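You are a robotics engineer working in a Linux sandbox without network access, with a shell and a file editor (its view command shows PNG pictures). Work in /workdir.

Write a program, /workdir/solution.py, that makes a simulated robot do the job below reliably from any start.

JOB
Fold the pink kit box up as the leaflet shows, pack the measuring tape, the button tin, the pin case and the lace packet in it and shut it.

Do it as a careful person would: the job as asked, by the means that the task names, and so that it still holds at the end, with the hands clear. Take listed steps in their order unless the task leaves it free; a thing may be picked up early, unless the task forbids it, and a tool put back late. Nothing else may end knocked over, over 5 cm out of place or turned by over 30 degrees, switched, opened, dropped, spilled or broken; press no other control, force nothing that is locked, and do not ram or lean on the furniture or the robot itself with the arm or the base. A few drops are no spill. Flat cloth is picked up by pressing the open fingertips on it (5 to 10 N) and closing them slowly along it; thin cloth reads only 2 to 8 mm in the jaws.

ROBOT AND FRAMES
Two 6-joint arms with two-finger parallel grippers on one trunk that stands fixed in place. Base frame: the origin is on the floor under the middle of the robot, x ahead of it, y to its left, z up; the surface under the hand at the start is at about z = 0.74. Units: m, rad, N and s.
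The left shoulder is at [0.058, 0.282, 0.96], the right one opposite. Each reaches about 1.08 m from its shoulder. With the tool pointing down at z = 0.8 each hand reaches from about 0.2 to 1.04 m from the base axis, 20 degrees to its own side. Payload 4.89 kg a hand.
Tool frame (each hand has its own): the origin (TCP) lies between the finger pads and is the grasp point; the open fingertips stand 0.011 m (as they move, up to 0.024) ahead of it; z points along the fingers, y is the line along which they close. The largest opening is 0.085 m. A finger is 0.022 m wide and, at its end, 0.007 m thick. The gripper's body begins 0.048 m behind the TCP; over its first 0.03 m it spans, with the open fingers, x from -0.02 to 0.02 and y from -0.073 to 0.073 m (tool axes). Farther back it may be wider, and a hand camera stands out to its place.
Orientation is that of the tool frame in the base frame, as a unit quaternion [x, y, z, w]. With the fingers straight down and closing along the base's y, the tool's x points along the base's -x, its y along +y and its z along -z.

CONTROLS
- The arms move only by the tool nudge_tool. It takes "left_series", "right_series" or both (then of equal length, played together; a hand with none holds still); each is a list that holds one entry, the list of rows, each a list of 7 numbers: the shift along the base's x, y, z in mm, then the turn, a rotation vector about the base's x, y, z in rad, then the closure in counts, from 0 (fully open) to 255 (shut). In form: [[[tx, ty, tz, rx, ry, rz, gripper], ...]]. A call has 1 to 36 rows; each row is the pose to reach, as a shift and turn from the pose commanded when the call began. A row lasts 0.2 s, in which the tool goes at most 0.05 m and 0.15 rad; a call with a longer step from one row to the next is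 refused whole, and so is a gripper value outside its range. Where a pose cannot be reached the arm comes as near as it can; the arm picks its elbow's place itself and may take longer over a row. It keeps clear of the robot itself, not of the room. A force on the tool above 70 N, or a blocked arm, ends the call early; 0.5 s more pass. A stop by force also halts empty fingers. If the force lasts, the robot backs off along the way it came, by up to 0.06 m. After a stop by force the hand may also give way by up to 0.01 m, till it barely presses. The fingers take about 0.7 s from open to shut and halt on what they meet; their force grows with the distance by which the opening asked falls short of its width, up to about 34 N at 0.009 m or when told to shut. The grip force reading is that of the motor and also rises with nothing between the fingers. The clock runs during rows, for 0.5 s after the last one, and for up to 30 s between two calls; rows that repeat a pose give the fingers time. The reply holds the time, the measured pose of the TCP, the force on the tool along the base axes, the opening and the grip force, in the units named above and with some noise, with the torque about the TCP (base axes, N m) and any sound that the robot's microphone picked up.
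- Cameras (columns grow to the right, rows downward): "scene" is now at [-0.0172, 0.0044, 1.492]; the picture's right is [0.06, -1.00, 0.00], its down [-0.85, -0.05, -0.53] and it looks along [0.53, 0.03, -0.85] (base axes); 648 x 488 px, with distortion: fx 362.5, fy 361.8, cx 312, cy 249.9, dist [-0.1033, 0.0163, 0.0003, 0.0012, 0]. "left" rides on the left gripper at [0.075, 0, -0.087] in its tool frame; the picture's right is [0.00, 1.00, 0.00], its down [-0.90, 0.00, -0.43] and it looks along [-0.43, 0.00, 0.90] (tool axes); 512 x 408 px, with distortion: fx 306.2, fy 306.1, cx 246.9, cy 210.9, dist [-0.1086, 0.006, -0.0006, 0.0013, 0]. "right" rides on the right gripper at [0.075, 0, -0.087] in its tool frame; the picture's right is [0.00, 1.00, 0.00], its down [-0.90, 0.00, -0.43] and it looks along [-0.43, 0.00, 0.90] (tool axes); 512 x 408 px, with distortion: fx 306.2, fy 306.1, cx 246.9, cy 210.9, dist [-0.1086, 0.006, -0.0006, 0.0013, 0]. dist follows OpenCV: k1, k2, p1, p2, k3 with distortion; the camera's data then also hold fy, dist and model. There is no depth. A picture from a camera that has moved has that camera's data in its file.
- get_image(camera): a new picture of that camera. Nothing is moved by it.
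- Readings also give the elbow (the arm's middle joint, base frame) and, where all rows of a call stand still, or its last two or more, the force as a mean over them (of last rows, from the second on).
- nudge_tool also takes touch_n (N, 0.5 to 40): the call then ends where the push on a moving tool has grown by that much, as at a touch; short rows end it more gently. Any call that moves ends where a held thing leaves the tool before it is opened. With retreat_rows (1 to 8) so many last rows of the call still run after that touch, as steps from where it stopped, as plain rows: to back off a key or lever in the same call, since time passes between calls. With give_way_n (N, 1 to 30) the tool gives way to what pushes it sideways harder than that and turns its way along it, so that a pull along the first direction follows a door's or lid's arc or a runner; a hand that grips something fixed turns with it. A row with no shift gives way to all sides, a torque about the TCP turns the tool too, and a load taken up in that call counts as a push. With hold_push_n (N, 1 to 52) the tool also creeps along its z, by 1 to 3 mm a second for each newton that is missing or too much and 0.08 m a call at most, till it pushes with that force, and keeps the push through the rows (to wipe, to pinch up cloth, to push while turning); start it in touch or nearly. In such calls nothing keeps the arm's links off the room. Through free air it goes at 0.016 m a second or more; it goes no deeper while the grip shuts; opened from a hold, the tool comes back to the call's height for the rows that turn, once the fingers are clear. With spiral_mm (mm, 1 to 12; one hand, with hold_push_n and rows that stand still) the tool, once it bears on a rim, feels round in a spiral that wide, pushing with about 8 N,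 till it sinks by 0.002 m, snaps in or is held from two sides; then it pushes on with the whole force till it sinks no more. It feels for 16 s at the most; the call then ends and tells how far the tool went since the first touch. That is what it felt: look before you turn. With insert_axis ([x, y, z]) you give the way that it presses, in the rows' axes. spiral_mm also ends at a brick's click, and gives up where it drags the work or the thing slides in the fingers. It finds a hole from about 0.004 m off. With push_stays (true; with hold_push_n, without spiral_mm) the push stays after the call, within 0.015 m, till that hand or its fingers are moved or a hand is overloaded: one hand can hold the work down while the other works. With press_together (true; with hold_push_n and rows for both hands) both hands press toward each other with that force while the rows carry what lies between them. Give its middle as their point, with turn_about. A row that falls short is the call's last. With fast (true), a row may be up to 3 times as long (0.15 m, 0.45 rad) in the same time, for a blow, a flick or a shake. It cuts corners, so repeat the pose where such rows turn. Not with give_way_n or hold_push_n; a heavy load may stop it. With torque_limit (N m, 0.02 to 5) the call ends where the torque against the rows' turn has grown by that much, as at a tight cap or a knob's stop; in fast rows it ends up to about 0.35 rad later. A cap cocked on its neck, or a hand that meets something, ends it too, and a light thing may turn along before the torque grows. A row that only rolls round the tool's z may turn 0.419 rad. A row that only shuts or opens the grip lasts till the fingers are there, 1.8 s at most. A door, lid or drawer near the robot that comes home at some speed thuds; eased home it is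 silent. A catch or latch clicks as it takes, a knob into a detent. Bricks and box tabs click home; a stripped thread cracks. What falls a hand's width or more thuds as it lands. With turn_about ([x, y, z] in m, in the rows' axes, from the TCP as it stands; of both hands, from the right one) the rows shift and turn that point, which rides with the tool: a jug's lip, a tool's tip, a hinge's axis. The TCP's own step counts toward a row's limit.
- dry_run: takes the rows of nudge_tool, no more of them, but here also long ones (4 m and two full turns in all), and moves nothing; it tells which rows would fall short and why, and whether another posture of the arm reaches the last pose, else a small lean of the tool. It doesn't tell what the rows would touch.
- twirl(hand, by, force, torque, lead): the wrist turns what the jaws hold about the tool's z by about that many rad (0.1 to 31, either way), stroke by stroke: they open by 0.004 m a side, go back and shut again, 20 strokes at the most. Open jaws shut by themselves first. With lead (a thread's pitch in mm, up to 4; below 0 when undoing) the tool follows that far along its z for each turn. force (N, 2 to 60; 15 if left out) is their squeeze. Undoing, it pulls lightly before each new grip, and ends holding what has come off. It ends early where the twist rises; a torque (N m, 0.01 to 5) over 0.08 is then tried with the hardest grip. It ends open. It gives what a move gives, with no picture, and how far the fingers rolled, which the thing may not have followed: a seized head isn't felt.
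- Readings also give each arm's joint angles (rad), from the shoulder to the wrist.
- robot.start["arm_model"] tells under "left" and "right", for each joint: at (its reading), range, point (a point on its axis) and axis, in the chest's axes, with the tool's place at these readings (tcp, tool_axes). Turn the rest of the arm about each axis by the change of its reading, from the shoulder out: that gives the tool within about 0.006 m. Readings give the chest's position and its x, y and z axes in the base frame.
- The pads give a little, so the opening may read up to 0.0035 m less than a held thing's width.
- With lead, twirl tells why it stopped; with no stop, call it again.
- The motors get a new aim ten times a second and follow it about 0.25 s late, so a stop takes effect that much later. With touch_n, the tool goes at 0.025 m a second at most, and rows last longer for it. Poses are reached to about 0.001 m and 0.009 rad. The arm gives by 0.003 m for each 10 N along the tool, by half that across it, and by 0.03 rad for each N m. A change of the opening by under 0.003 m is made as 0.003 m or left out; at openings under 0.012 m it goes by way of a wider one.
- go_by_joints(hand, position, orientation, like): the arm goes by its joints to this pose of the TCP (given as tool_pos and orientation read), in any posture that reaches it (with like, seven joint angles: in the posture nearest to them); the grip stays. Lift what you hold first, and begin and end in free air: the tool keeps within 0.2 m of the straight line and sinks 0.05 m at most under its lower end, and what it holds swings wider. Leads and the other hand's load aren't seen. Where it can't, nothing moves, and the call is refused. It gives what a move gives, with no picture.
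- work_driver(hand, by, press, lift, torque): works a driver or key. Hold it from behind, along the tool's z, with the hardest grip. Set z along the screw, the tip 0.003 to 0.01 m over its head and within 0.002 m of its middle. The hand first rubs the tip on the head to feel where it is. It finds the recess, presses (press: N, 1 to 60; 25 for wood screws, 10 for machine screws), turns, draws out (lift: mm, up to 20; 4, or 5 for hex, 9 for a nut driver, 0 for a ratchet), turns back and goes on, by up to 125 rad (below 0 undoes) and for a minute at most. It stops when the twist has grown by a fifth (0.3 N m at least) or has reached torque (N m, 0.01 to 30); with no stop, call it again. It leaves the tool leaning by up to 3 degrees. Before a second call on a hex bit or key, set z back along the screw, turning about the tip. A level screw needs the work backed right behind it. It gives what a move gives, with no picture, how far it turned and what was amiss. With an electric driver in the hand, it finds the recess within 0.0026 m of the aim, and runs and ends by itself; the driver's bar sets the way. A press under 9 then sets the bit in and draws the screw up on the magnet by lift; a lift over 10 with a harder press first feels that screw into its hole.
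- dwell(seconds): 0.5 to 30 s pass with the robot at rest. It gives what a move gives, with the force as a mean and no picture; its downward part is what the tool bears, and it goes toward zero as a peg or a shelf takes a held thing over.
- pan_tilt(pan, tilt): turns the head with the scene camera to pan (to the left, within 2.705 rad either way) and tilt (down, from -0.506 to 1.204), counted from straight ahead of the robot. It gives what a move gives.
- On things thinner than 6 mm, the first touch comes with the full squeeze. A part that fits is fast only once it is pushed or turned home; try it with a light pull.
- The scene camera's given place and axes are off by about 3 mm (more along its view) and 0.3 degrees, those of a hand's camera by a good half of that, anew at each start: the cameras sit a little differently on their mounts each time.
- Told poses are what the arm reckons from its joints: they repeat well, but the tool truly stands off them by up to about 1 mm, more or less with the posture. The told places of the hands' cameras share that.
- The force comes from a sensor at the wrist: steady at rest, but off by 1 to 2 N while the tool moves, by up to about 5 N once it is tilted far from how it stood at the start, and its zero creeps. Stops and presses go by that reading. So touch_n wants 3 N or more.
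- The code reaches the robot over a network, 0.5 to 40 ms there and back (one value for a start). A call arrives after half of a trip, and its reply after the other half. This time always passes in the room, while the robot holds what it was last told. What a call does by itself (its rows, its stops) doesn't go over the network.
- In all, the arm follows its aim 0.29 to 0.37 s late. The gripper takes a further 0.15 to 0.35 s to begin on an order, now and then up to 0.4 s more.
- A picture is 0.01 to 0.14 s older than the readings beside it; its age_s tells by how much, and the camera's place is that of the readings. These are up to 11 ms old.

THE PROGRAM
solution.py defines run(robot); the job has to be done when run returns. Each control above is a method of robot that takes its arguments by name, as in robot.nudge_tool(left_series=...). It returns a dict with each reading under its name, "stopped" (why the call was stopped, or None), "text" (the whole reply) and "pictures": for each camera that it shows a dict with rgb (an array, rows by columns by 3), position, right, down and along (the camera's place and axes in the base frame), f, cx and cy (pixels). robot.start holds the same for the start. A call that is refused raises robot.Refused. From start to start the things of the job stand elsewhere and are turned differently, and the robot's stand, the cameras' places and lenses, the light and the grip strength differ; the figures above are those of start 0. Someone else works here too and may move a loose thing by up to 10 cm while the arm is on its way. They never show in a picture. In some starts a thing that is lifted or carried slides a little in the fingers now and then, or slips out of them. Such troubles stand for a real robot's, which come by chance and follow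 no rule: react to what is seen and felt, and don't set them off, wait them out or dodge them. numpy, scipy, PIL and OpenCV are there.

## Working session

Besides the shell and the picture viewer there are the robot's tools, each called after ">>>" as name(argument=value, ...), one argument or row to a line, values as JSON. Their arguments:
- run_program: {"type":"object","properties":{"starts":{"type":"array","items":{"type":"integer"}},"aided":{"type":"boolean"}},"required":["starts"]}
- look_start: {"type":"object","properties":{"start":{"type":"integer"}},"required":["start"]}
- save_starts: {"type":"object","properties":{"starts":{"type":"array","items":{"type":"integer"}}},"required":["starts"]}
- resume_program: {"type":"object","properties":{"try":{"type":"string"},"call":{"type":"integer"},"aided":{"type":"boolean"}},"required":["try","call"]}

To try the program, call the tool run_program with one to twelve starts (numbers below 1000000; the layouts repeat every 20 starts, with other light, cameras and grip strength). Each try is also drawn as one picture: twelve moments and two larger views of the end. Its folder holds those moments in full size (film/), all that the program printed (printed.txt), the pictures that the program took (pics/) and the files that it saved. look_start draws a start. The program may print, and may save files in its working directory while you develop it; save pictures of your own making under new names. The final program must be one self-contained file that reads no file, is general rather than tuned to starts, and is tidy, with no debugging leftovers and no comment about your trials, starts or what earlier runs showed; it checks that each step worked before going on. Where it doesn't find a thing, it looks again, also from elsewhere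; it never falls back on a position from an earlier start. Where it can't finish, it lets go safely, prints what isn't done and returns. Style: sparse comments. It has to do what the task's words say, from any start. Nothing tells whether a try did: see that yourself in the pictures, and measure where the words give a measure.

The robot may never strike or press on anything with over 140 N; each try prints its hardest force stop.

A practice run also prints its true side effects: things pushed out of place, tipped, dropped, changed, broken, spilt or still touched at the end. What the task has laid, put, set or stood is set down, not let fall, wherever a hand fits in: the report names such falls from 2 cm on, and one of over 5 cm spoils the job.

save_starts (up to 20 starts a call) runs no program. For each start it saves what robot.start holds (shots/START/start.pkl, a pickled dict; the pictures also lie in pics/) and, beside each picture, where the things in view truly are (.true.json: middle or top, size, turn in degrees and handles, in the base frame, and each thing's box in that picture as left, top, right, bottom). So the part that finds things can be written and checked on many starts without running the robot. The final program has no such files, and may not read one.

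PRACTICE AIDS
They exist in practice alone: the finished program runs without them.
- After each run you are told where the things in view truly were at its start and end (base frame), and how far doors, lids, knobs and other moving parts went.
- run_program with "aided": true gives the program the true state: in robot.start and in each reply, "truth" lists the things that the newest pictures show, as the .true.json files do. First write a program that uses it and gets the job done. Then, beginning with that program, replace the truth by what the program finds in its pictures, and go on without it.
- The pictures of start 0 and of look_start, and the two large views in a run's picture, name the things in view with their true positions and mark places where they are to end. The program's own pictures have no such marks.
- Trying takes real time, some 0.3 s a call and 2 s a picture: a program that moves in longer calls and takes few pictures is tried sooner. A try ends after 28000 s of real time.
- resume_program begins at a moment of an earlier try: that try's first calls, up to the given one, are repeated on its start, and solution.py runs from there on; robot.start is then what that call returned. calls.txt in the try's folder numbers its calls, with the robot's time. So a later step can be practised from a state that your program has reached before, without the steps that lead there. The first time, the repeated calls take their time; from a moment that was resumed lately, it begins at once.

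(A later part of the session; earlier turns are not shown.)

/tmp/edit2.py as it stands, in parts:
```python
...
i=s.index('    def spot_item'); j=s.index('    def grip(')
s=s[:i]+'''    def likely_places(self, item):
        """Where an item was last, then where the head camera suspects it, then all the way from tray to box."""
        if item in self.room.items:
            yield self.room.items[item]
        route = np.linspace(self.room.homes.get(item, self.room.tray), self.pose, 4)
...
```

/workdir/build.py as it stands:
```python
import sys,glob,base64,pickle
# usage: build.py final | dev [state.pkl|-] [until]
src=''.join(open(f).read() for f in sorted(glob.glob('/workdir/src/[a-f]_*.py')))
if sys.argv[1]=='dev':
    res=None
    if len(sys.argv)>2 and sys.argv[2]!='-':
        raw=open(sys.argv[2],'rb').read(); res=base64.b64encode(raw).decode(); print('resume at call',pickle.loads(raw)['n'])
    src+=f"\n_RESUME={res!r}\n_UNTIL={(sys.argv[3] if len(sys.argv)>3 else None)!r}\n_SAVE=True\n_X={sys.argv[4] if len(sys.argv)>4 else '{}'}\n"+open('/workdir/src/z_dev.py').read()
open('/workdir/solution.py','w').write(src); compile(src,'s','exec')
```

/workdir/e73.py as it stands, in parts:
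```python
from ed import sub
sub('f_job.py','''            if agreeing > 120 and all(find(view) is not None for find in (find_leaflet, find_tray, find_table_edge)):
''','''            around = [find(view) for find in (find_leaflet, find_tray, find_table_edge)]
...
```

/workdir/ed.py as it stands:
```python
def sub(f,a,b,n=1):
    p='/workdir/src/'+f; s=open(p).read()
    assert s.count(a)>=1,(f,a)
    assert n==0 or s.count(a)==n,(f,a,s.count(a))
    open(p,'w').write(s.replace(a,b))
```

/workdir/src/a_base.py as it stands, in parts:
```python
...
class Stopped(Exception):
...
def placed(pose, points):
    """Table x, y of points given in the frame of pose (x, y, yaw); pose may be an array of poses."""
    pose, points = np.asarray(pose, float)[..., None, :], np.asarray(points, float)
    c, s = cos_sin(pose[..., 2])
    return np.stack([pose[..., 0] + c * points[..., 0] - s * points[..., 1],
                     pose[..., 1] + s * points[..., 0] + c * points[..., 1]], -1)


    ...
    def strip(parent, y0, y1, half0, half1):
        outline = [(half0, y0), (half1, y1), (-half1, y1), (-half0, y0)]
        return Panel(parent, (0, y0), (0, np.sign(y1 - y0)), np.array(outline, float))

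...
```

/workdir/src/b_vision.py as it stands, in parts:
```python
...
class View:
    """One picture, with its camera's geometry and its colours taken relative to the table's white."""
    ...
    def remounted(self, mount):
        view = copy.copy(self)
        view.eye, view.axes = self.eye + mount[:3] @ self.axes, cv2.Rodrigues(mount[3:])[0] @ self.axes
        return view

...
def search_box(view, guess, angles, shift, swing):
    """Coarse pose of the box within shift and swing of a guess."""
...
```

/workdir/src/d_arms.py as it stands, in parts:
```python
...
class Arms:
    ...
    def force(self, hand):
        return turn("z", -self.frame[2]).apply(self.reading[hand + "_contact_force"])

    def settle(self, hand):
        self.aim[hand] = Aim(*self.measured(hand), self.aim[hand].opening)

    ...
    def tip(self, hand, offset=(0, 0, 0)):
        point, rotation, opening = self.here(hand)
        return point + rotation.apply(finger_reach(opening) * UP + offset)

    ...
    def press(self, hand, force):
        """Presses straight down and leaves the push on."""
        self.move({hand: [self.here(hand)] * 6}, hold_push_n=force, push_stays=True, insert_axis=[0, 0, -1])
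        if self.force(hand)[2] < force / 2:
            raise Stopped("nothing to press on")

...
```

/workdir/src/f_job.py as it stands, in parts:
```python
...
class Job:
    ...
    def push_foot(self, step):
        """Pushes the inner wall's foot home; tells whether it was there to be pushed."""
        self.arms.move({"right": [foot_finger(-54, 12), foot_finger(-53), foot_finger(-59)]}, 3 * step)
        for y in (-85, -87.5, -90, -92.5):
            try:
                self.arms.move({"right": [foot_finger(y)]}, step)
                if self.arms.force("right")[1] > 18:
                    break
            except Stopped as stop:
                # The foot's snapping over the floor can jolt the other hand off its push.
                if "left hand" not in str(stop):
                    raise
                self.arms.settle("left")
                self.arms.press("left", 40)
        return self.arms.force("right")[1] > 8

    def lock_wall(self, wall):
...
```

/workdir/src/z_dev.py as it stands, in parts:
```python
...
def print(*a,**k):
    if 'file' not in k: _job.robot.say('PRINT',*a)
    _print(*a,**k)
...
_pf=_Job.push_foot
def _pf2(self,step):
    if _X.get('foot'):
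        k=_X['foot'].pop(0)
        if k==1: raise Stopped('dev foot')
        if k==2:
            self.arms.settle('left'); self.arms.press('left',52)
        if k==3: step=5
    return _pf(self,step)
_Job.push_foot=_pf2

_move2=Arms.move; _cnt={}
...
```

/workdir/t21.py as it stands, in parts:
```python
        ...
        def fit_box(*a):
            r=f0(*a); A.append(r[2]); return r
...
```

```bash
cd /workdir; ls runs/073_start105 | head; cat runs/073_start105/printed.txt; sed -n 1,3p runs/073_start105/calls.txt; grep -n -i "stop\|click" runs/073_start105/calls.txt | head -30; sed -n 95,150p runs/073_start105/calls.txt | cut -c1-120
```

```text
calls.txt
film
film.png
pics
printed.txt
solution.py
The box is folded, packed and shut.
1 2.5 s nudge_tool
2 5.9 s nudge_tool
3 5.9 s get_image
95 185.9 s nudge_tool
96 185.9 s get_image
97 188.8 s nudge_tool
98 192.2 s nudge_tool
99 192.2 s get_image
100 193.6 s nudge_tool
101 195.4 s nudge_tool
102 195.4 s get_image
103 198.4 s nudge_tool
104 204.4 s nudge_tool
105 206.2 s nudge_tool
106 208.6 s nudge_tool
107 209.6 s nudge_tool
108 210.7 s nudge_tool
109 216.7 s nudge_tool
110 218.5 s nudge_tool
111 220.9 s nudge_tool
112 221.9 s nudge_tool
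113 223.7 s nudge_tool
114 223.7 s get_image
115 227.3 s nudge_tool
116 228.9 s nudge_tool
117 230.3 s nudge_tool
118 231.1 s nudge_tool
119 232.1 s nudge_tool
120 233.9 s nudge_tool
121 237.5 s nudge_tool
122 240.8 s nudge_tool
123 243.6 s nudge_tool
124 250.2 s nudge_tool
125 251.4 s nudge_tool
126 253.6 s nudge_tool
127 255.8 s nudge_tool
128 257.6 s nudge_tool
129 263.6 s nudge_tool
130 264.8 s nudge_tool
131 266.0 s nudge_tool
132 268.2 s nudge_tool
133 271.0 s nudge_tool
134 271.8 s nudge_tool
135 272.8 s nudge_tool
136 273.6 s nudge_tool
137 275.2 s nudge_tool
138 276.8 s nudge_tool
139 278.2 s nudge_tool
140 279.6 s nudge_tool
141 282.4 s nudge_tool
142 283.1 s nudge_tool
143 284.1 s nudge_tool
144 284.9 s nudge_tool
145 286.5 s nudge_tool
146 288.1 s nudge_tool
147 291.7 s nudge_tool
148 291.7 s get_image
149 296.1 s nudge_tool
150 299.3 s nudge_tool
```

View /workdir/runs/073_start105/film.png

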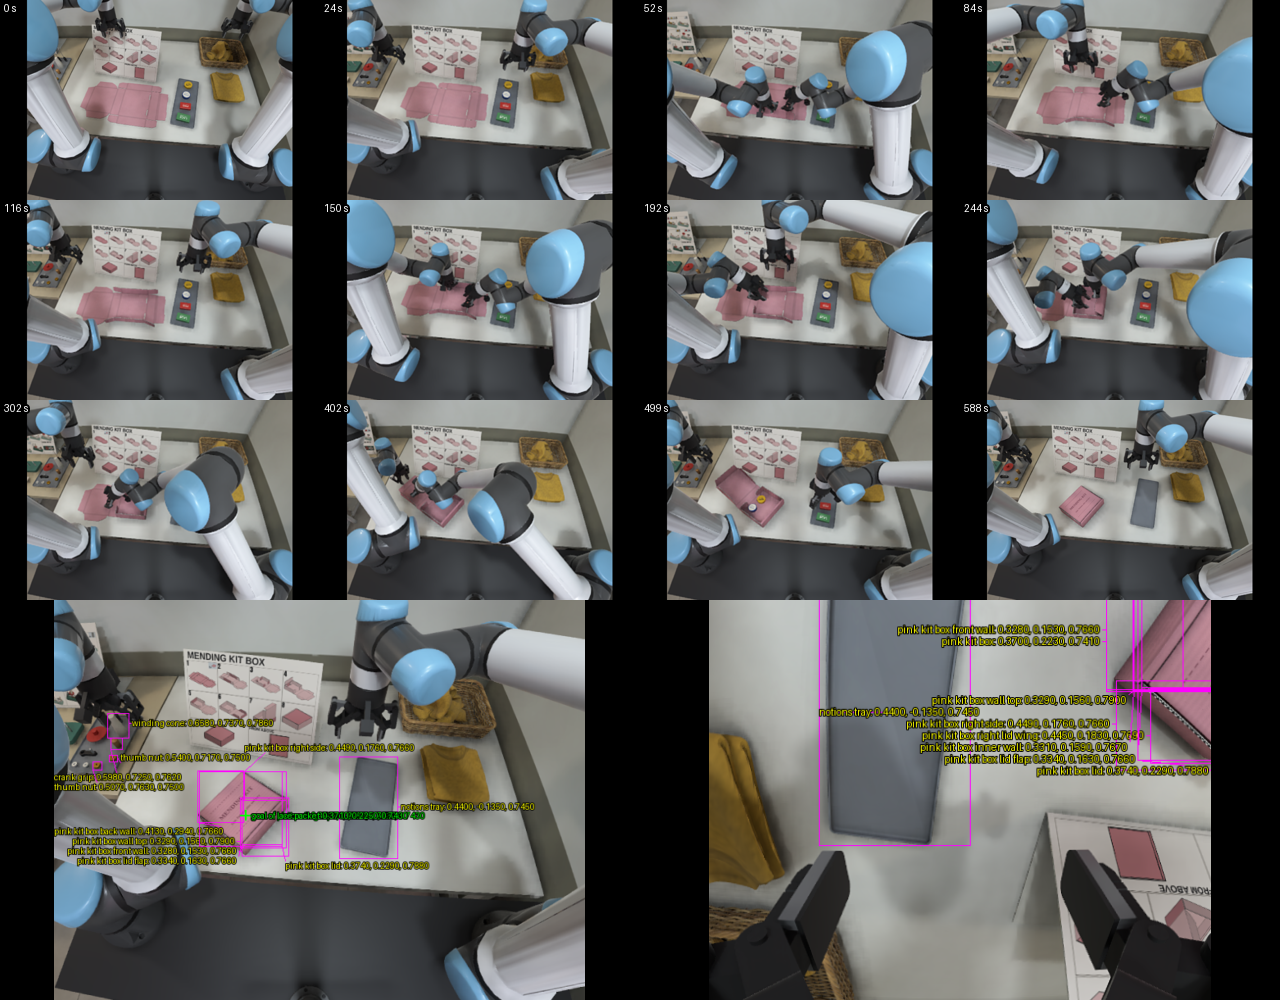

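```bash
cd /workdir && cp solution.py final_073.py && python build.py dev - "near wing"
```

```text
(no output)
```

>>> run_program(
  starts=[105],
  aided=true,
)

```text
start 105: the program ran to its end; ended at 307 s after 152 calls; force stops 0; side effects: kit box lid is still touched; picture: runs/074_start105/film.png
truly, at the start (base frame, m): pink kit box middle [0.405, 0.154, 0.741], turned -3.0 degrees; measuring tape middle [0.554, -0.152, 0.752], turned 102.0 degrees; pink kit box inside top [0.405, 0.156, 0.743], turned -3.0 degrees; button tin middle [0.476, -0.138, 0.754], turned 74.0 degrees; pin case middle [0.402, -0.132, 0.753], turned 86.0 degrees; lace packet middle [0.329, -0.119, 0.752], turned 79.0 degrees; box leaflet middle [0.686, 0.246, 0.873], turned -98.0 degrees; yellow t-shirt middle [0.846, -0.397, 0.78], its own corners (two of the hem, then the upper outer ends) [[0.829, -0.443, 0.749], [0.833, -0.377, 0.749], [0.828, -0.311, 0.749], [0.886, -0.457, 0.749]], the middle of its top edge [0.838, -0.356, 0.782], 19% lying open; finishing basket middle [0.843, -0.395, 0.777], turned -90.0 degrees; folded yellow t-shirt middle [0.562, -0.394, 0.771], turned -89.0 degrees; pink kit box right back ear middle [0.526, 0.253, 0.741], turned to 0.0 degrees (shut 90.0, open 0.0); folded yellow t-shirt middle [0.572, -0.39, 0.75], turned -91.0 degrees; pink kit box right lid wing middle [0.522, 0.357, 0.741], turned to 0.0 degrees (shut 90.0, open 0.0); pink kit box right side middle [0.52, 0.148, 0.741], turned to 0.0 degrees (shut 90.0, open 0.0); pink kit box back wall middle [0.411, 0.26, 0.741], turned to -0.0 degrees (shut 90.0, open 0.0); pink kit box lid middle [0.417, 0.36, 0.741], turned to 0.0 degrees (shut 90.0,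 open 0.0)
truly, at the end (base frame, m): pink kit box middle [0.397, 0.178, 0.742], turned 0.0 degrees; pink kit box inside top [0.397, 0.18, 0.743], turned 0.0 degrees; pink kit box back wall middle [0.397, 0.284, 0.741], turned to -0.2 degrees (shut 90.0, open 0.0); pink kit box lid middle [0.397, 0.384, 0.741], turned to 0.2 degrees (shut 90.0, open 0.0); pink kit box left back ear middle [0.332, 0.258, 0.766], turned to 85.4 degrees (shut 90.0, open 0.0); pink kit box right back ear middle [0.461, 0.258, 0.766], turned to 86.0 degrees (shut 90.0, open 0.0); pink kit box right lid wing middle [0.482, 0.387, 0.76], turned to 94.5 degrees (shut 90.0, open 0.0); pink kit box left lid wing middle [0.291, 0.388, 0.742], turned to 0.4 degrees (shut 90.0, open 0.0); pink kit box lid flap middle [0.397, 0.48, 0.741], turned to 0.1 degrees (shut 90.0, open 0.0); pink kit box left side middle [0.305, 0.178, 0.766], turned to 89.9 degrees (shut 90.0, open 0.0); pink kit box right side middle [0.488, 0.178, 0.766], turned to 89.8 degrees (shut 90.0, open 0.0); pink kit box inner wall middle [0.397, 0.103, 0.766], turned to 90.8 degrees (shut 90.0, open 0.0); pink kit box wall top middle [0.397, 0.1, 0.79], turned to 88.3 degrees (shut 90.0, open 0.0); pink kit box front wall middle [0.397, 0.096, 0.766], turned to 89.4 degrees (shut 90.0, open 0.0); pink kit box left front ear middle [0.334, 0.1, 0.766], turned to 89.6 degrees (shut 90.0, open 0.0); pink kit box right front ear middle [0.459, 0.1, 0.766], turned to 89.6 degrees (shut 90.0, open 0.0)
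truly, parts that move: pink kit box right back ear turns from 90 (shut) to 0 (open) degrees: 0 at the start, -27.9 to 157.3 on the way, 86 at the end; pink kit box right lid wing turns from 90 (shut) to 0 (open) degrees: 0 at the start, 0 to 163.9 on the way, 94.5 at the end; pink kit box right side turns from 90 (shut) to 0 (open) degrees: 0 at the start, 0 to 146.7 on the way, 89.8 at the end; pink kit box back wall turns from 90 (shut) to 0 (open) degrees: -0 at the start, -0.2 to 0.3 on the way, -0.2 at the end; pink kit box lid turns from 90 (shut) to 0 (open) degrees: 0 at the start, -0.2 to 0.2 on the way, 0.2 at the end; pink kit box lid flap turns from 90 (shut) to 0 (open) degrees: 0 at the start, 0 to 0.1 on the way, 0.1 at the end; pink kit box left lid wing turns from 90 (shut) to 0 (open) degrees: 0 at the start, 0 to 0.4 on the way, 0.4 at the end; pink kit box front wall turns from 90 (shut) to 0 (open) degrees: -0 at the start, -0 to 90.3 on the way, 89.4 at the end
```

```bash
cd /workdir && sed -n '/== front wall/,/== far wing/p' runs/074_start105/moves.txt | sed -E 's/ (n|f)(be|fe|wg|s)=[-0-9]+//g; s/ (bw|l|f)=[-0-9]+//g' | cut -c1-220; echo; for d in runs/063_* runs/070_* runs/056_*; do echo $d $(sed -n '/== front wall/,/== .* wing/p' $d/moves.txt | grep -c "push_foot\|_pf2") $(grep -o "wt=[0-9]*" $d/moves.txt | tail -1) $(sed -n '/== front wall/,/== .* wing/p' $d/moves.txt | grep -c "70 N\|overload\|force") ; done
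```

```text
114 223 == front wall real 351
115 227.1 feel_table lF[ 0.5  0.4 39.6]@[ 0.2 14.2  7.7] r[  0.1 -95.9  18. ] F[0.3 0.1 0.5] o40.5 fw=-0 wt=0 iw=0
116 228.7 feel_table lF[ 0.2  0.2 39.9]@[ 0.2 14.2  7.7] r[  0.5 -96.    2.7] F[ 0.2 -0.4  4.5] o40.5 fw=-0 wt=0 iw=0
117 230.1 lift_edge lF[-0.3  1.4 40.2]@[ 0.2 14.2  7.7] r[   0.8 -197.9    9. ] F[0.1 0.  0.9] o40.5 iw=0 wt=0 fw=-0
118 230.8 lift_edge lF[ 0.  -0.5 40.2]@[ 0.2 14.2  7.7] r[   1.3 -198.2    2.8] F[1.  0.3 1.1] o40.5 iw=0 wt=0 fw=-0
119 231.8 lift_edge lF[ 0.2  0.  39.8]@[ 0.2 14.2  7.7] r[   1.  -198.5    1.2] F[-0.3  0.1  1.1] o40.5 iw=0 wt=0 fw=-0
120 233.6 lift_edge lF[ 0.2  1.1 39.9]@[ 0.2 14.4  7.7] r[   0.5 -194.     0.7] F[ -0.2 -13.7   2. ] o40.5 iw=-0 wt=-0 fw=-0
121 237.2 lift_edge lF[ 0.1  3.  39.8]@[ 0.6 15.   7.8] r[   0.  -164.3   59. ] F[-1.3 -5.4  2.6] o40.5 iw=14 wt=18 fw=26
122 240 ! ['stopped in row 12 (right hand): the held thing left the tool; the commanded pose is now the measured one']
122 239.9 roll_wall lF[-0.   3.4 39.9]@[ 0.6 15.   7.8] r[   0.4 -107.6   85.6] F[ 0.8 -1.8  2.1] o0.0 iw=8 wt=22 fw=68
123 241.1 roll_wall lF[ 0.1  2.8 40.4]@[ 0.7 15.   7.8] r[ -0.1 -92.1  84.9] F[ 0.7 -1.9  2.1] o0.0 iw=7 wt=20 fw=79
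124 248.9 roll_wall lF[-0.   2.8 40.2]@[ 0.7 15.   7.8] r[  0.2 -37.2  23.7] F[1.  4.5 2.6] o0.0 iw=39 wt=97 fw=88
125 250.7 roll_wall lF[ 0.2  1.6 40.6]@[ 0.7 14.9  7.8] r[ -0.1 -50.7  18.7] F[-0.4 14.2 -0.8] o0.0 iw=62 wt=97 fw=89
126 251.9 lock_wall lF[ 0.2  2.2 40.4]@[ 0.7 14.8  7.8] r[ -0.4 -46.8  18. ] F[1.5 1.9 2.4] o0.0 iw=57 wt=97 fw=89
127 254.1 push_foot lF[ 0.2  1.4 40.6]@[ 0.7 14.7  7.8] r[ -0.1 -46.    5.6] F[ 0.1  6.6 -1.1] o0.0 iw=62 fw=89 wt=97
128 259.9 push_foot lF[ 1.  -7.9 41.1]@[ 1.  11.9  8. ] r[  0.5 -65.6   7.7] F[-0.3 25.4 -1.6] o0.0 iw=107 fw=90 wt=73
129 261.9 push_foot lF[ 1.6 -6.7 40.5]@[ 1.  11.8  8. ] r[ -0.3 -48.4   5.6] F[ 0.6 -0.3 -0.2] o0.0 iw=101 fw=90 wt=78
130 265 ! ['heard: click, click']
130 264.7 push_foot lF[ 1.3 -8.4 40.6]@[ 1.  11.7  8. ] r[  0.2 -66.    6.2] F[ 0.3 25.2  0.3] o0.0 iw=100 fw=90 wt=80
131 266.3 lock_wall lF[ 0.6 -6.8 41.4]@[ 1.  11.6  8. ] r[ -0.5 -78.2  55.8] F[ 1.2 -0.1 -0.1] o0.0 wt=80 iw=99 fw=90
132 267.9 lock_wall lF[ 1.4 -7.2 39.5]@[ 1.  11.7  8. ] r[  0.1 -76.1  50.2] F[-2.3 -0.2 21.3] o0.0 wt=88 iw=91 fw=90
133 271.4 look lF[ 0.8 -7.  40.5]@[ 1.  11.8  8. ] r[ 48.1 -55.2 224.6] F[ 0.6  0.9 -0.2] o85.3 iw=91 wt=88 fw=89
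134 271 see True 123 [394.7 176.   -0.1] [-2.3 -1.  -0.1]/86 fw*=89/89
134 271 == far wing real 449

runs/063_start62 5 wt=88 0
runs/063_start65 5 wt=88 0
runs/063_start66 5 wt=88 0
runs/063_start69 4 wt=89 0
runs/063_start70 5 wt=84 0
runs/063_start72 6 wt=89 0
runs/063_start73 4 wt=88 0
runs/063_start74 5 wt=88 0
runs/063_start75 6 wt=89 0
runs/063_start94 4 wt=88 0
runs/070_start75 6 wt=88 0
runs/070_start81 9 wt=87 0
runs/070_start83 5 wt=89 0
runs/070_start88 5 wt=88 0
runs/056_start40 3 wt=88 0
runs/056_start41 3 wt=88 0
runs/056_start43 4 wt=88 0
runs/056_start47 3 wt=88 0
runs/056_start48 4 wt=89 0
runs/056_start49 4 wt=88 0
runs/056_start51 3 wt=88 0
runs/056_start53 8 wt=88 1
runs/056_start54 14 wt=53 9
runs/056_start56 3 wt=88 0
```

```bash
cd /workdir && for d in runs/063_start70 runs/070_start81 runs/056_start53; do echo $d; python - $d <<'EOF'
import sys,re
last=None; on=False
for l in open(sys.argv[1]+'/moves.txt'):
    if '== front wall' in l: on=True
    if not on: continue
    m=re.search(r' wt=(\d+)',l); i=re.search(r' iw=(\d+)',l)
    if 'click' in l or '==' in l: print(l.strip()[:80])
    if m and m[1]!=last: print('  ',' '.join(l.split()[:3]),m[0],i and i[0]); last=m[1]
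EOF
done 2>&1 | grep -v "== \(measuring\|button\|pin\|lace\)"
```

```text
runs/063_start70
86 176 == front wall real 238
   87 179.9 feel_table  wt=0 None
   93 190.3 lift_edge  wt=16  iw=14
   94 193.7 roll_wall  wt=9  iw=6
   95 197.8 roll_wall  wt=38  iw=12
   96 203.6 roll_wall  wt=89  iw=73
   99 213.0 push_foot  wt=72  iw=108
   100 214.3 push_foot  wt=73  iw=106
   101 215.5 push_foot  wt=74  iw=105
   102 218.3 push_foot  wt=75  iw=105
104 222 ! ['heard: click, click']
   104 221.5 lock_wall  wt=85  iw=94
106 225 == near wing real 310
124 260 == far wing real 361
   132 277.3 make_room  wt=84  iw=95
   135 283 see  wt=90  iw=90
   136 285.6 withdraw  wt=84 None
   138 289 see  wt=90 None
152 316 == flap real 430
   153 320.1 withdraw  wt=84  iw=95
   155 323 see  wt=90 None
169 348 == raise lid real 473
   170 351.4 withdraw  wt=84  iw=95
   172 355 see  wt=90  iw=90
   173 356.8 hold  wt=84  iw=95
   175 359 see  wt=90  iw=90
   176 362.6 raise_lid  wt=84  iw=95
   183 375 see  wt=90  iw=90
   184 378.8 withdraw  wt=84 None
   193 394 see  wt=90  iw=90
   194 399.2 set_down  wt=84  iw=95
   209 420 see  wt=90  iw=90
   210 425.2 set_down  wt=84  iw=95
   225 444 see  wt=90  iw=90
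   226 449.7 set_down  wt=84  iw=95
   241 468 see  wt=90  iw=90
   242 473.8 set_down  wt=84  iw=95
247 478 == shut lid real 633
   250 484 see  wt=90 None
   251 487.3 shut_lid  wt=84 None
   270 519 see  wt=90  iw=90
   271 521.3 withdraw  wt=84  iw=95
runs/070_start81
124 249 == front wall real 316
   125 252.9 feel_table  wt=0  iw=0
   132 264.6 lift_edge  wt=14  iw=13
   133 267.9 roll_wall  wt=7  iw=6
   135 276.5 roll_wall  wt=95  iw=40
   136 278.3 roll_wall  wt=97  iw=62
   137 280.5 let_go  wt=96  iw=57
   138 284.4 withdraw  wt=55  iw=30
   155 327.9 push_foot  wt=54  iw=30
   162 340.3 roll_wall  wt=53  iw=29
   163 348.1 roll_wall  wt=94  iw=59
   164 349.3 roll_wall  wt=95  iw=65
   166 353.1 push_foot  wt=96  iw=63
   167 359.1 push_foot  wt=72  iw=108
   168 361.1 push_foot  wt=78  iw=101
   169 364.0 push_foot  wt=80  iw=100
171 368 ! ['heard: click, click']
   171 368.1 lock_wall  wt=87  iw=92
173 372 == near wing real 495
210 440 == far wing real 579
234 486 == flap real 634
271 556 == raise lid real 712
396 766 == shut lid real 959
runs/056_start53
98 206 == front wall real 269
   99 210.0 feel_table  wt=0 None
   105 220.8 lift_edge  wt=19  iw=14
   106 224.3 roll_wall  wt=18  iw=7
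   107 232.2 roll_wall  wt=97  iw=39
   110 239.8 push_foot  wt=88  iw=74
   112 242.9 front_wall  wt=56  iw=38
   115 248.3 front_wall  wt=55  iw=37
   117 251.5 front_wall  wt=54  iw=37
   131 284.8 roll_wall  wt=65  iw=42
   132 289.9 roll_wall  wt=81  iw=85
   133 294.8 push_foot  wt=70  iw=109
   134 296.5 front_wall  wt=80  iw=99
135 299 ! ['heard: click, click']
   135 299.3 push_foot  wt=82  iw=99
   137 302.7 front_wall  wt=88  iw=92
139 306 == near wing real 411
168 365 == far wing real 478
197 419 == flap real 559
215 451 == raise lid real 628
293 583 == shut lid real 776
```

```bash
cd /workdir && ls runs/073_start105/pics | sed -n 1,200p | tr '\n' ' ' | cut -c1-1500; cat runs/073_start105/pics/148_right.json | head -c 600; cat > t22.py <<'EOF'
import json,sys,numpy as np,cv2,pickle
from PIL import Image
np.set_printoptions(precision=1,suppress=True,linewidth=200)
exec(''.join(open(f'src/{n}.py').read() for n in ('a_base','b_vision','c_find')))
def load(p):
    j=json.load(open(p+'.json')); j['rgb']=np.array(Image.open(p+'.png').convert('RGB')); return j
for n,pn in (('114_right','114'),('148_right','134')):
    pose,ang,slack,uns,mounts=pickle.load(open(f'runs/074_start105/p{pn}.pkl','rb'))
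    v=View(load('runs/073_start105/pics/'+n)).remounted(mounts['right'])
    p=search_box(v,pose,ang,64,30); r=fit_box(v,p,ang,slack); print(n,r[0],r[2])
EOF
python t22.py
```

```text
000_left.json 000_left.png 000_right.json 000_right.png 000_scene.json 000_scene.png 004_right.json 004_right.png 006_right.json 006_right.png 010_left.json 010_left.png 013_left.json 013_left.png 015_left.json 015_left.png 019_left.json 019_left.png 023_left.json 023_left.png 040_left.json 040_left.png 044_left.json 044_left.png 054_left.json 054_left.png 058_left.json 058_left.png 061_left.json 061_left.png 076_left.json 076_left.png 080_left.json 080_left.png 090_left.json 090_left.png 094_left.json 094_left.png 097_left.json 097_left.png 107_left.json 107_left.png 111_left.json 111_left.png 120_left.json 120_left.png 124_right.json 124_right.png 127_right.json 127_right.png 141_right.json 141_right.png 180_right.json 180_right.png 183_left.json 183_left.png 187_left.json 187_left.png 199_left.json 199_left.png 202_left.json 202_left.png 211_left.json 211_left.png 214_left.json 214_left.png 217_left.json 217_left.png 231_left.json 231_left.png 234_left.json 234_left.png 237_left.json 237_left.png 250_left.json 250_left.png 253_left.json 253_left.png 257_left.json 257_left.png 265_left.json 265_left.png 269_right.json 269_right.png 271_right.json 271_right.png 276_left.json 276_left.png 280_right.json 280_right.png 282_right.json 282_right.png 286_right.json 286_right.png 288_right.json 288_right.png 293_left.json 293_left.png 297_right.json 297_right.png 299_right.json 299_right.png 303_right.json 303_right.png 305_right.json 305_right.png 310_left.json 310_left.png 314_ricat: runs/073_start105/pics/148_right.json: No such file or directory
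Traceback (most recent call last):
  File "/workdir/t22.py", line 9, in <module>
    v=View(load('runs/073_start105/pics/'+n)).remounted(mounts['right'])
           ~~~~^^^^^^^^^^^^^^^^^^^^^^^^^^^^^
  File "/workdir/t22.py", line 6, in load
    j=json.load(open(p+'.json')); j['rgb']=np.array(Image.open(p+'.png').convert('RGB')); return j
                ~~~~^^^^^^^^^^^
FileNotFoundError: [Errno 2] No such file or directory: 'runs/073_start105/pics/114_right.json'
```

View /workdir/runs/073_start105/pics/148_right.png

```text
The path /workdir/runs/073_start105/pics/148_right.png does not exist. Please provide a valid path.
```

```bash
cd /workdir && sed -i "s/114_right/141_right/; s/148_right/180_right/" t22.py && python t22.py
```

```text
141_right [394.6 177.1  -0.1] 135
180_right [395.8 163.   -0.2] 131
```

View /workdir/runs/073_start105/pics/180_right.png

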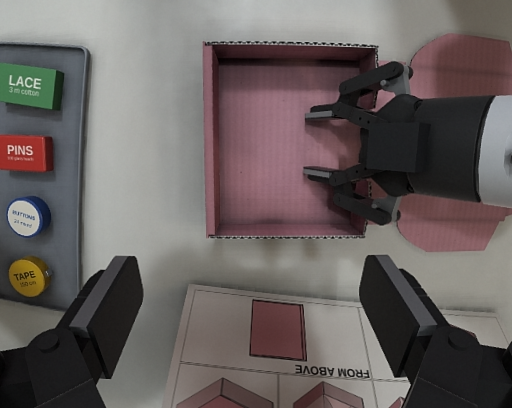

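```bash
cd /workdir && cat > e74.py <<'EOF'
from ed import sub
sub('f_job.py','''        return self.arms.force("right")[1] > 8
''','''        if self.arms.force("right")[1] < 8:
            return False
        slid = min(0, self.arms.tip("right", (11, 0, 0))[1] + 77.5)
        self.arms.frame = np.array([*placed(self.pose, [(0, slid)])[0], self.pose[2]])
        return True
''')
sub('z_dev.py','''        if k==3: step=5
''','''        if k==3: step=5
        if k==4:
            self.arms.settle('left'); self.arms.press('left',16); r=_pf(self,step); self.arms.settle('left'); self.arms.press('left',40); return r
''')
EOF
python e74.py; python build.py dev runs/074_start105/state_front_wall.pkl "far wing" "dict(foot=[4])"
```

```text
resume at call 114
```

>>> resume_program(
  try="runs/074_start105",
  call=114,
  aided=true,
)

```text
start 105: the program ran to its end; ended at 277 s after 24 calls; force stops 0; side effects: kit box is still touched; picture: runs/075_start105/film.png
truly, at the start (base frame, m): pink kit box middle [0.405, 0.154, 0.741], turned -3.0 degrees; measuring tape middle [0.554, -0.152, 0.752], turned 102.0 degrees; pink kit box inside top [0.405, 0.156, 0.743], turned -3.0 degrees; button tin middle [0.476, -0.138, 0.754], turned 74.0 degrees; pin case middle [0.402, -0.132, 0.753], turned 86.0 degrees; lace packet middle [0.329, -0.119, 0.752], turned 79.0 degrees; box leaflet middle [0.686, 0.246, 0.873], turned -98.0 degrees; yellow t-shirt middle [0.846, -0.397, 0.78], its own corners (two of the hem, then the upper outer ends) [[0.829, -0.443, 0.749], [0.833, -0.377, 0.749], [0.828, -0.311, 0.749], [0.886, -0.457, 0.749]], the middle of its top edge [0.838, -0.356, 0.782], 19% lying open; finishing basket middle [0.843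, -0.395, 0.777], turned -90.0 degrees; folded yellow t-shirt middle [0.562, -0.394, 0.771], turned -89.0 degrees; pink kit box right back ear middle [0.526, 0.253, 0.741], turned to 0.0 degrees (shut 90.0, open 0.0); folded yellow t-shirt middle [0.572, -0.39, 0.75], turned -91.0 degrees; pink kit box right lid wing middle [0.522, 0.357, 0.741], turned to 0.0 degrees (shut 90.0, open 0.0); pink kit box right side middle [0.52, 0.148, 0.741], turned to 0.0 degrees (shut 90.0, open 0.0); pink kit box back wall middle [0.411, 0.26, 0.741], turned to -0.0 degrees (shut 90.0, open 0.0); pink kit box lid middle [0.417, 0.36, 0.741], turned to 0.0 degrees (shut 90.0, open 0.0)
truly, at the end (base frame, m): pink kit box middle [0.397, 0.171, 0.741], turned 0.0 degrees; measuring tape middle [0.554, -0.152, 0.752], turned 102.0 degrees; pink kit box inside top [0.397, 0.173, 0.743], turned 0.0 degrees; button tin middle [0.476, -0.138, 0.754], turned 74.0 degrees; pin case middle [0.402, -0.132, 0.753], turned 86.0 degrees; lace packet middle [0.329, -0.119, 0.752], turned 79.0 degrees; pink kit box back wall middle [0.397, 0.277, 0.742], turned to 0.4 degrees (shut 90.0, open 0.0); pink kit box left back ear middle [0.332, 0.252, 0.766], turned to 85.4 degrees (shut 90.0, open 0.0); pink kit box right back ear middle [0.462, 0.251, 0.766], turned to 85.9 degrees (shut 90.0, open 0.0); pink kit box left side middle [0.305, 0.172, 0.766], turned to 89.4 degrees (shut 90.0, open 0.0); pink kit box right side middle [0.488, 0.17, 0.766], turned to 89.1 degrees (shut 90.0, open 0.0); pink kit box inner wall middle [0.396, 0.096, 0.766], turned to 91.6 degrees (shut 90.0, open 0.0); pink kit box wall top middle [0.396, 0.093, 0.79], turned to 87.6 degrees (shut 90.0, open 0.0);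 pink kit box front wall middle [0.396, 0.089, 0.766], turned to 89.4 degrees (shut 90.0, open 0.0); pink kit box right front ear middle [0.459, 0.092, 0.766], turned to 89.6 degrees (shut 90.0, open 0.0); pink kit box lid middle [0.398, 0.377, 0.742], turned to -0.5 degrees (shut 90.0, open 0.0)
truly, parts that move: pink kit box right back ear turns from 90 (shut) to 0 (open) degrees: 0 at the start, -27.9 to 157.3 on the way, 85.9 at the end; pink kit box right lid wing turns from 90 (shut) to 0 (open) degrees: 0 at the start, 0 to 0.1 on the way, 0.1 at the end; pink kit box right side turns from 90 (shut) to 0 (open) degrees: 0 at the start, 0 to 146.7 on the way, 89.1 at the end; pink kit box back wall turns from 90 (shut) to 0 (open) degrees: -0 at the start, -0 to 0.5 on the way, 0.4 at the end; pink kit box lid turns from 90 (shut) to 0 (open) degrees: 0 at the start, -0.5 to 0 on the way, -0.5 at the end; pink kit box lid flap turns from 90 (shut) to 0 (open) degrees: 0 at the start, 0 to 0 on the way, 0 at the end; pink kit box left lid wing turns from 90 (shut) to 0 (open) degrees: 0 at the start, 0 to 0.1 on the way, 0.1 at the end; pink kit box front wall turns from 90 (shut) to 0 (open) degrees: -0 at the start, -0 to 90.7 on the way, 89.4 at the end
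```

```bash
cd /workdir && cat > fw.sh <<'EOF'
sed -n '/== front wall/,/== .* wing/p' $1/moves.txt | sed -E 's/ (n|f)(be|fe|wg|s)=[-0-9]+//g; s/ (bw|l|f)=[-0-9]+//g' | cut -c1-200 | sed -n '/lock_wall/,$p'
EOF
sh fw.sh runs/075_start105
```

```text
125 250.9 lock_wall lF[ 0.1  2.1 40.6]@[ 0.6 14.6  7.7] r[ -0.2 -46.7  18.3] F[0.8 1.7 3.3] o0.0 iw=57 wt=96 fw=89
126 252.7 _pf2 l[ 0.5 14.8  8.3] F[ 2.   4.2 16.1] o50.8 iw=57 wt=97 fw=89
127 254.9 push_foot lF[ 2.2  1.3 16. ]@[ 0.6 14.2  8.4] r[  0.2 -46.6   4.4] F[ 0.5  6.8 -2.4] o0.0 iw=62 fw=89 wt=97
128 260.7 push_foot lF[  2.5 -10.4  16.5]@[-0.1 10.9  8.4] r[  0.2 -67.3   8.8] F[-1.5 19.1  3.3] o0.0 iw=102 fw=89 wt=72
129 262.5 _pf2 l[ 0.5 11.4  8. ] F[  0.  -11.1  39.9] o51.6 iw=106 fw=90 wt=70
130 264 ! ['stopped in row 4 (right hand): the held thing left the tool; the commanded pose is now the measured one']
130 263.7 push_foot lF[ -0.1 -10.7  39.8]@[ 0.6 11.5  7.9] r[  0.1 -54.2   8.8] F[-0.4 -0.3 -0.2] o0.0 iw=106 fw=90 wt=70
131 265.1 push_foot lF[  0.2 -10.   39.4]@[ 0.7 11.7  7.9] r[ -0.2 -48.3   6.1] F[ 0.9 -0.1 -0.2] o0.0 iw=106 fw=90 wt=70
132 267.9 push_foot lF[ 0.6 -9.5 39.5]@[ 0.8 11.8  7.9] r[ -0.  -70.5   6.5] F[-0.2 11.  -0.4] o0.0 iw=109 fw=90 wt=71
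133 268.8 push_foot lF[ 0.5 -9.7 39.8]@[ 0.8 11.8  7.9] r[ -0.  -70.6   6.6] F[-0.5 16.8 -0.3] o0.0 iw=109 fw=90 wt=71
134 269.8 push_foot lF[  0.7 -10.6  40.1]@[ 0.8 11.8  8. ] r[  0.  -70.9   6.6] F[-0.3 25.4 -0.3] o0.0 iw=109 fw=90 wt=71
135 271.6 lock_wall lF[ 1.2 -8.9 39.5]@[ 0.8 16.1  7.9] r[ -0.2 -77.6  55.9] F[ 0.7 -0.9  0.9] o0.0 wt=76 iw=103 fw=90
136 273 ! ['heard: click, click']
136 273.2 lock_wall lF[ 1.4 -8.7 38.8]@[ 0.8 16.2  7.9] r[  0.  -76.5  50.4] F[-4.3 -2.7 21.9] o0.0 wt=87 iw=92 fw=91
137 276.8 look lF[ 0.8 -8.2 39.8]@[ 0.8 16.5  8. ] r[ 47.7 -54.8 224.5] F[ 0.8  0.7 -0.4] o85.3 iw=92 wt=88 fw=89
138 277 see True 134 [395.1 170.3  -0.2] [-1.9 -0.7 -0.2]/90/85/86 fw*=89/89
138 277 == far wing real 386
```

```bash
cd /workdir && python build.py final && cp solution.py final_076.py
```

```text
(no output)
```

>>> run_program(
  starts=[110,111,112,113,114,115,116,117,118,119],
)

```text
start 110: the program ran to its end; ended at 531 s after 274 calls; force stops 0; side effects: none; picture: runs/076_start110/film.png
truly, at the start (base frame, m): pink kit box middle [0.468, 0.227, 0.741], turned 2.0 degrees; measuring tape middle [0.637, -0.104, 0.752], turned 129.0 degrees; pink kit box inside top [0.468, 0.228, 0.743], turned 2.0 degrees; button tin middle [0.562, -0.126, 0.754], turned 101.0 degrees; pin case middle [0.493, -0.155, 0.753], turned 113.0 degrees; lace packet middle [0.422, -0.177, 0.752], turned 106.0 degrees; box leaflet middle [0.74, 0.207, 0.873], turned -86.0 degrees; folded yellow t-shirt middle [0.612, -0.395, 0.771], turned -89.0 degrees; folded yellow t-shirt middle [0.622, -0.391, 0.75], turned -91.0 degrees; pink kit box right back ear middle [0.579, 0.337, 0.741], turned to 0.0 degrees (shut 90.0, open 0.0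); pink kit box right side middle [0.583, 0.232, 0.741], turned to 0.0 degrees (shut 90.0, open 0.0); yellow t-shirt middle [0.895, -0.397, 0.78], its own corners (two of the hem, then the upper outer ends) [[0.879, -0.443, 0.749], [0.883, -0.378, 0.749], [0.878, -0.311, 0.749], [0.936, -0.458, 0.749]], the middle of its top edge [0.888, -0.356, 0.782], 19% lying open; pink kit box right lid wing middle [0.565, 0.44, 0.741], turned to 0.0 degrees (shut 90.0, open 0.0); notions tray middle [0.529, -0.141, 0.745], turned 109.0 degrees; finishing basket middle [0.893, -0.395, 0.777], turned -90.0 degrees; pink kit box back wall middle [0.463, 0.332, 0.741], turned to -0.0 degrees (shut 90.0, open 0.0)
truly, at the end (base frame, m): pink kit box middle [0.4, 0.108, 0.741], turned 0.0 degrees; pink kit box inside top [0.4, 0.11, 0.743], turned 0.0 degrees; notions tray middle [0.529, -0.141, 0.745], turned 109.0 degrees; pink kit box wall top middle [0.4, 0.03, 0.79], turned to 88.5 degrees (shut 90.0, open 0.0); pink kit box back wall middle [0.4, 0.191, 0.766], turned to 87.5 degrees (shut 90.0, open 0.0); pink kit box front wall middle [0.4, 0.026, 0.766], turned to 89.4 degrees (shut 90.0, open 0.0); pink kit box inner wall middle [0.4, 0.033, 0.766], turned to 90.6 degrees (shut 90.0, open 0.0); pink kit box lid flap middle [0.4, 0.038, 0.765], turned to 85.6 degrees (shut 90.0, open 0.0); pink kit box left front ear middle [0.338, 0.03, 0.766], turned to 89.6 degrees (shut 90.0, open 0.0); pink kit box left back ear middle [0.335, 0.186, 0.766], turned to 89.4 degrees (shut 90.0, open 0.0); folded yellow t-shirt middle [0.612, -0.395, 0.771], turned -89.0 degrees; folded yellow t-shirt middle [0.622, -0.391, 0.75], turned -91.0 degrees; pink kit box lid middle [0.4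, 0.115, 0.787], turned to 94.1 degrees (shut 90.0, open 0.0); pink kit box right lid wing middle [0.485, 0.113, 0.769], turned to 94.5 degrees (shut 90.0, open 0.0); box leaflet middle [0.74, 0.207, 0.873], turned -86.0 degrees; pink kit box right side middle [0.491, 0.108, 0.766], turned to 89.6 degrees (shut 90.0, open 0.0)
truly, parts that move: pink kit box right back ear turns from 90 (shut) to 0 (open) degrees: 0 at the start, -27.9 to 156.8 on the way, 89.4 at the end; pink kit box right side turns from 90 (shut) to 0 (open) degrees: 0 at the start, 0 to 146.5 on the way, 89.6 at the end; pink kit box right lid wing turns from 90 (shut) to 0 (open) degrees: 0 at the start, 0 to 165.1 on the way, 94.5 at the end; pink kit box back wall turns from 90 (shut) to 0 (open) degrees: -0 at the start, -0.2 to 90.5 on the way, 87.5 at the end; pink kit box lid flap turns from 90 (shut) to 0 (open) degrees: 0 at the start, 0 to 117.8 on the way, 85.6 at the end; pink kit box lid turns from 90 (shut) to 0 (open) degrees: 0 at the start, -0.2 to 94.1 on the way, 94.1 at the end; pink kit box left lid wing turns from 90 (shut) to 0 (open) degrees: 0 at the start, 0 to 165.9 on the way, 94.8 at the end; pink kit box left back ear turns from 90 (shut) to 0 (open) degrees: 0 at the start, -40.8 to 157.1 on the way, 89.4 at the end
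The box is folded, packed and shut.

start 111: the program ran to its end; ended at 523 s after 259 calls; force stops 0; side effects: none; picture: runs/076_start111/film.png
truly, at the start (base frame, m): pink kit box middle [0.468, 0.151, 0.741], turned 32.0 degrees; measuring tape middle [0.442, -0.328, 0.752], turned 19.0 degrees; pink kit box inside top [0.467, 0.152, 0.743], turned 32.0 degrees; button tin middle [0.447, -0.249, 0.754], turned -9.0 degrees; pin case middle [0.444, -0.175, 0.753], turned 3.0 degrees; lace packet middle [0.448, -0.101, 0.752], turned -4.0 degrees; notions tray middle [0.445, -0.213, 0.745], turned -1.0 degrees; folded yellow t-shirt middle [0.662, -0.445, 0.771], turned -89.0 degrees; pink kit box front wall middle [0.524, 0.061, 0.741], turned to -0.0 degrees (shut 90.0, open 0.0); folded yellow t-shirt middle [0.672, -0.441, 0.75], turned -91.0 degrees; pink kit box right front ear middle [0.623, 0.12, 0.741], turned to -0.0 degrees (shut 90.0, open 0.0); pink kit box wall top middle [0.538, 0.037, 0.741], turned to -0.0 degrees (shut 90.0, open 0.0); pink kit box inner wall middle [0.552, 0.014, 0.741], turned to -0.0 degrees (shut 90.0, open 0.0); pink kit box right side middle [0.567, 0.211, 0.741], turned to 0.0 degrees (shut 90.0, open 0.0); box leaflet middle [0.78, 0.222, 0.873], turned -80.0 degrees; pink kit box left front ear middle [0.426, -0.001, 0.741], turned to -0.0 degrees (shut 90.0, open 0.0)
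truly, at the end (base frame, m): pink kit box middle [0.504, 0.15, 0.741], turned 0.0 degrees; pink kit box inside top [0.504, 0.152, 0.743], turned 0.0 degrees; notions tray middle [0.445, -0.213, 0.745], turned -1.0 degrees; pink kit box wall top middle [0.503, 0.072, 0.79], turned to 88.4 degrees (shut 90.0, open 0.0); pink kit box back wall middle [0.504, 0.233, 0.766], turned to 87.5 degrees (shut 90.0, open 0.0); pink kit box front wall middle [0.503, 0.069, 0.766], turned to 89.4 degrees (shut 90.0, open 0.0); pink kit box inner wall middle [0.503, 0.076, 0.766], turned to 90.8 degrees (shut 90.0, open 0.0); pink kit box lid flap middle [0.503, 0.08, 0.766], turned to 85.8 degrees (shut 90.0, open 0.0); pink kit box left back ear middle [0.44, 0.229, 0.766], turned to 89.4 degrees (shut 90.0, open 0.0); pink kit box left front ear middle [0.441, 0.072, 0.766], turned to 89.6 degrees (shut 90.0, open 0.0); pink kit box lid middle [0.504, 0.157, 0.788], turned to 93.9 degrees (shut 90.0, open 0.0); thumb nut middle [0.64, 0.667, 0.75], turned -90.0 degrees; pink kit box left lid wing middle [0.418, 0.155, 0.769], turned to 93.6 degrees (shut 90.0, open 0.0); pink kit box right lid wing middle [0.589, 0.154, 0.769], turned to 95.8 degrees (shut 90.0, open 0.0); pink kit box left side middle [0.412, 0.151, 0.766], turned to 89.6 degrees (shut 90.0, open 0.0); thumb nut middle [0.607, 0.713, 0.75], turned -90.0 degrees
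truly, parts that move: pink kit box front wall turns from 90 (shut) to 0 (open) degrees: -0 at the start, -0 to 90.3 on the way, 89.4 at the end; pink kit box right front ear turns from 90 (shut) to 0 (open) degrees: -0 at the start, -27.9 to 154.3 on the way, 89.6 at the end; pink kit box wall top turns from 90 (shut) to 0 (open) degrees: -0 at the start, -0 to 97.1 on the way, 88.4 at the end; pink kit box inner wall turns from 90 (shut) to 0 (open) degrees: -0 at the start, -0 to 105.7 on the way, 90.8 at the end; pink kit box right side turns from 90 (shut) to 0 (open) degrees: 0 at the start, 0 to 146.7 on the way, 89.6 at the end; pink kit box left front ear turns from 90 (shut) to 0 (open) degrees: -0 at the start, -37.9 to 154 on the way, 89.6 at the end; pink kit box right lid wing turns from 90 (shut) to 0 (open) degrees: 0 at the start, 0 to 166.8 on the way, 95.8 at the end; pink kit box right back ear turns from 90 (shut) to 0 (open) degrees: 0 at the start, -27.9 to 156.8 on the way, 89.4 at the end
The box is folded, packed and shut.

start 112: the program ran to its end; ended at 516 s after 258 calls; force stops 0; side effects: none; picture: runs/076_start112/film.png
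truly, at the start (base frame, m): pink kit box middle [0.419, 0.1, 0.741], turned 25.0 degrees; measuring tape middle [0.562, -0.233, 0.752], turned 115.0 degrees; pink kit box inside top [0.418, 0.102, 0.743], turned 25.0 degrees; button tin middle [0.483, -0.237, 0.754], turned 87.0 degrees; pin case middle [0.41, -0.249, 0.753], turned 99.0 degrees; lace packet middle [0.336, -0.253, 0.752], turned 92.0 degrees; box leaflet middle [0.749, 0.095, 0.873], turned -98.0 degrees; pink kit box right front ear middle [0.568, 0.051, 0.741], turned to -0.0 degrees (shut 90.0, open 0.0); folded yellow t-shirt middle [0.562, -0.495, 0.771], turned -89.0 degrees; pink kit box right side middle [0.524, 0.149, 0.741], turned to 0.0 degrees (shut 90.0, open 0.0); notions tray middle [0.447, -0.243, 0.745], turned 95.0 degrees; folded yellow t-shirt middle [0.572, -0.491, 0.75], turned -91.0 degrees; pink kit box front wall middle [0.463, 0.004, 0.741], turned to -0.0 degrees (shut 90.0, open 0.0); pink kit box wall top middle [0.474, -0.021, 0.741], turned to -0.0 degrees (shut 90.0, open 0.0); pink kit box inner wall middle [0.485, -0.045, 0.741], turned to -0.0 degrees (shut 90.0, open 0.0); pink kit box right back ear middle [0.48, 0.244, 0.741], turned to 0.0 degrees (shut 90.0, open 0.0)
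truly, at the end (base frame, m): pink kit box middle [0.487, 0.083, 0.741], turned 0.0 degrees; pink kit box inside top [0.487, 0.084, 0.743], turned 0.0 degrees; notions tray middle [0.447, -0.243, 0.745], turned 95.0 degrees; pink kit box wall top middle [0.487, 0.004, 0.79], turned to 88.8 degrees (shut 90.0, open 0.0); pink kit box back wall middle [0.488, 0.165, 0.766], turned to 87.5 degrees (shut 90.0, open 0.0); pink kit box front wall middle [0.487, 0.001, 0.766], turned to 89.4 degrees (shut 90.0, open 0.0); pink kit box inner wall middle [0.487, 0.008, 0.766], turned to 90.3 degrees (shut 90.0, open 0.0); pink kit box left back ear middle [0.423, 0.162, 0.766], turned to 89.4 degrees (shut 90.0, open 0.0); pink kit box lid flap middle [0.487, 0.013, 0.766], turned to 85.8 degrees (shut 90.0, open 0.0); pink kit box left front ear middle [0.425, 0.005, 0.766], turned to 89.6 degrees (shut 90.0, open 0.0); thumb nut middle [0.54, 0.617, 0.75], turned -90.0 degrees; pink kit box lid middle [0.487, 0.09, 0.788], turned to 93.9 degrees (shut 90.0, open 0.0); crank grip middle [0.598, 0.625, 0.762], turned -90.0 degrees; folded yellow t-shirt middle [0.562, -0.495, 0.771], turned -89.0 degrees; pink kit box left lid wing middle [0.402, 0.088, 0.769], turned to 94.7 degrees (shut 90.0, open 0.0); pink kit box right lid wing middle [0.573, 0.087, 0.769], turned to 94.9 degrees (shut 90.0, open 0.0)
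truly, parts that move: pink kit box right front ear turns from 90 (shut) to 0 (open) degrees: -0 at the start, -27.9 to 153 on the way, 89.6 at the end; pink kit box right side turns from 90 (shut) to 0 (open) degrees: 0 at the start, 0 to 146.6 on the way, 89.6 at the end; pink kit box front wall turns from 90 (shut) to 0 (open) degrees: -0 at the start, -0 to 90.5 on the way, 89.4 at the end; pink kit box wall top turns from 90 (shut) to 0 (open) degrees: -0 at the start, -0 to 97.1 on the way, 88.8 at the end; pink kit box inner wall turns from 90 (shut) to 0 (open) degrees: -0 at the start, -0 to 107.2 on the way, 90.3 at the end; pink kit box right back ear turns from 90 (shut) to 0 (open) degrees: 0 at the start, -27.9 to 155.9 on the way, 89.4 at the end; pink kit box right lid wing turns from 90 (shut) to 0 (open) degrees: 0 at the start, 0 to 165.8 on the way, 94.9 at the end; pink kit box lid turns from 90 (shut) to 0 (open) degrees: 0 at the start, -0.2 to 93.9 on the way, 93.9 at the end
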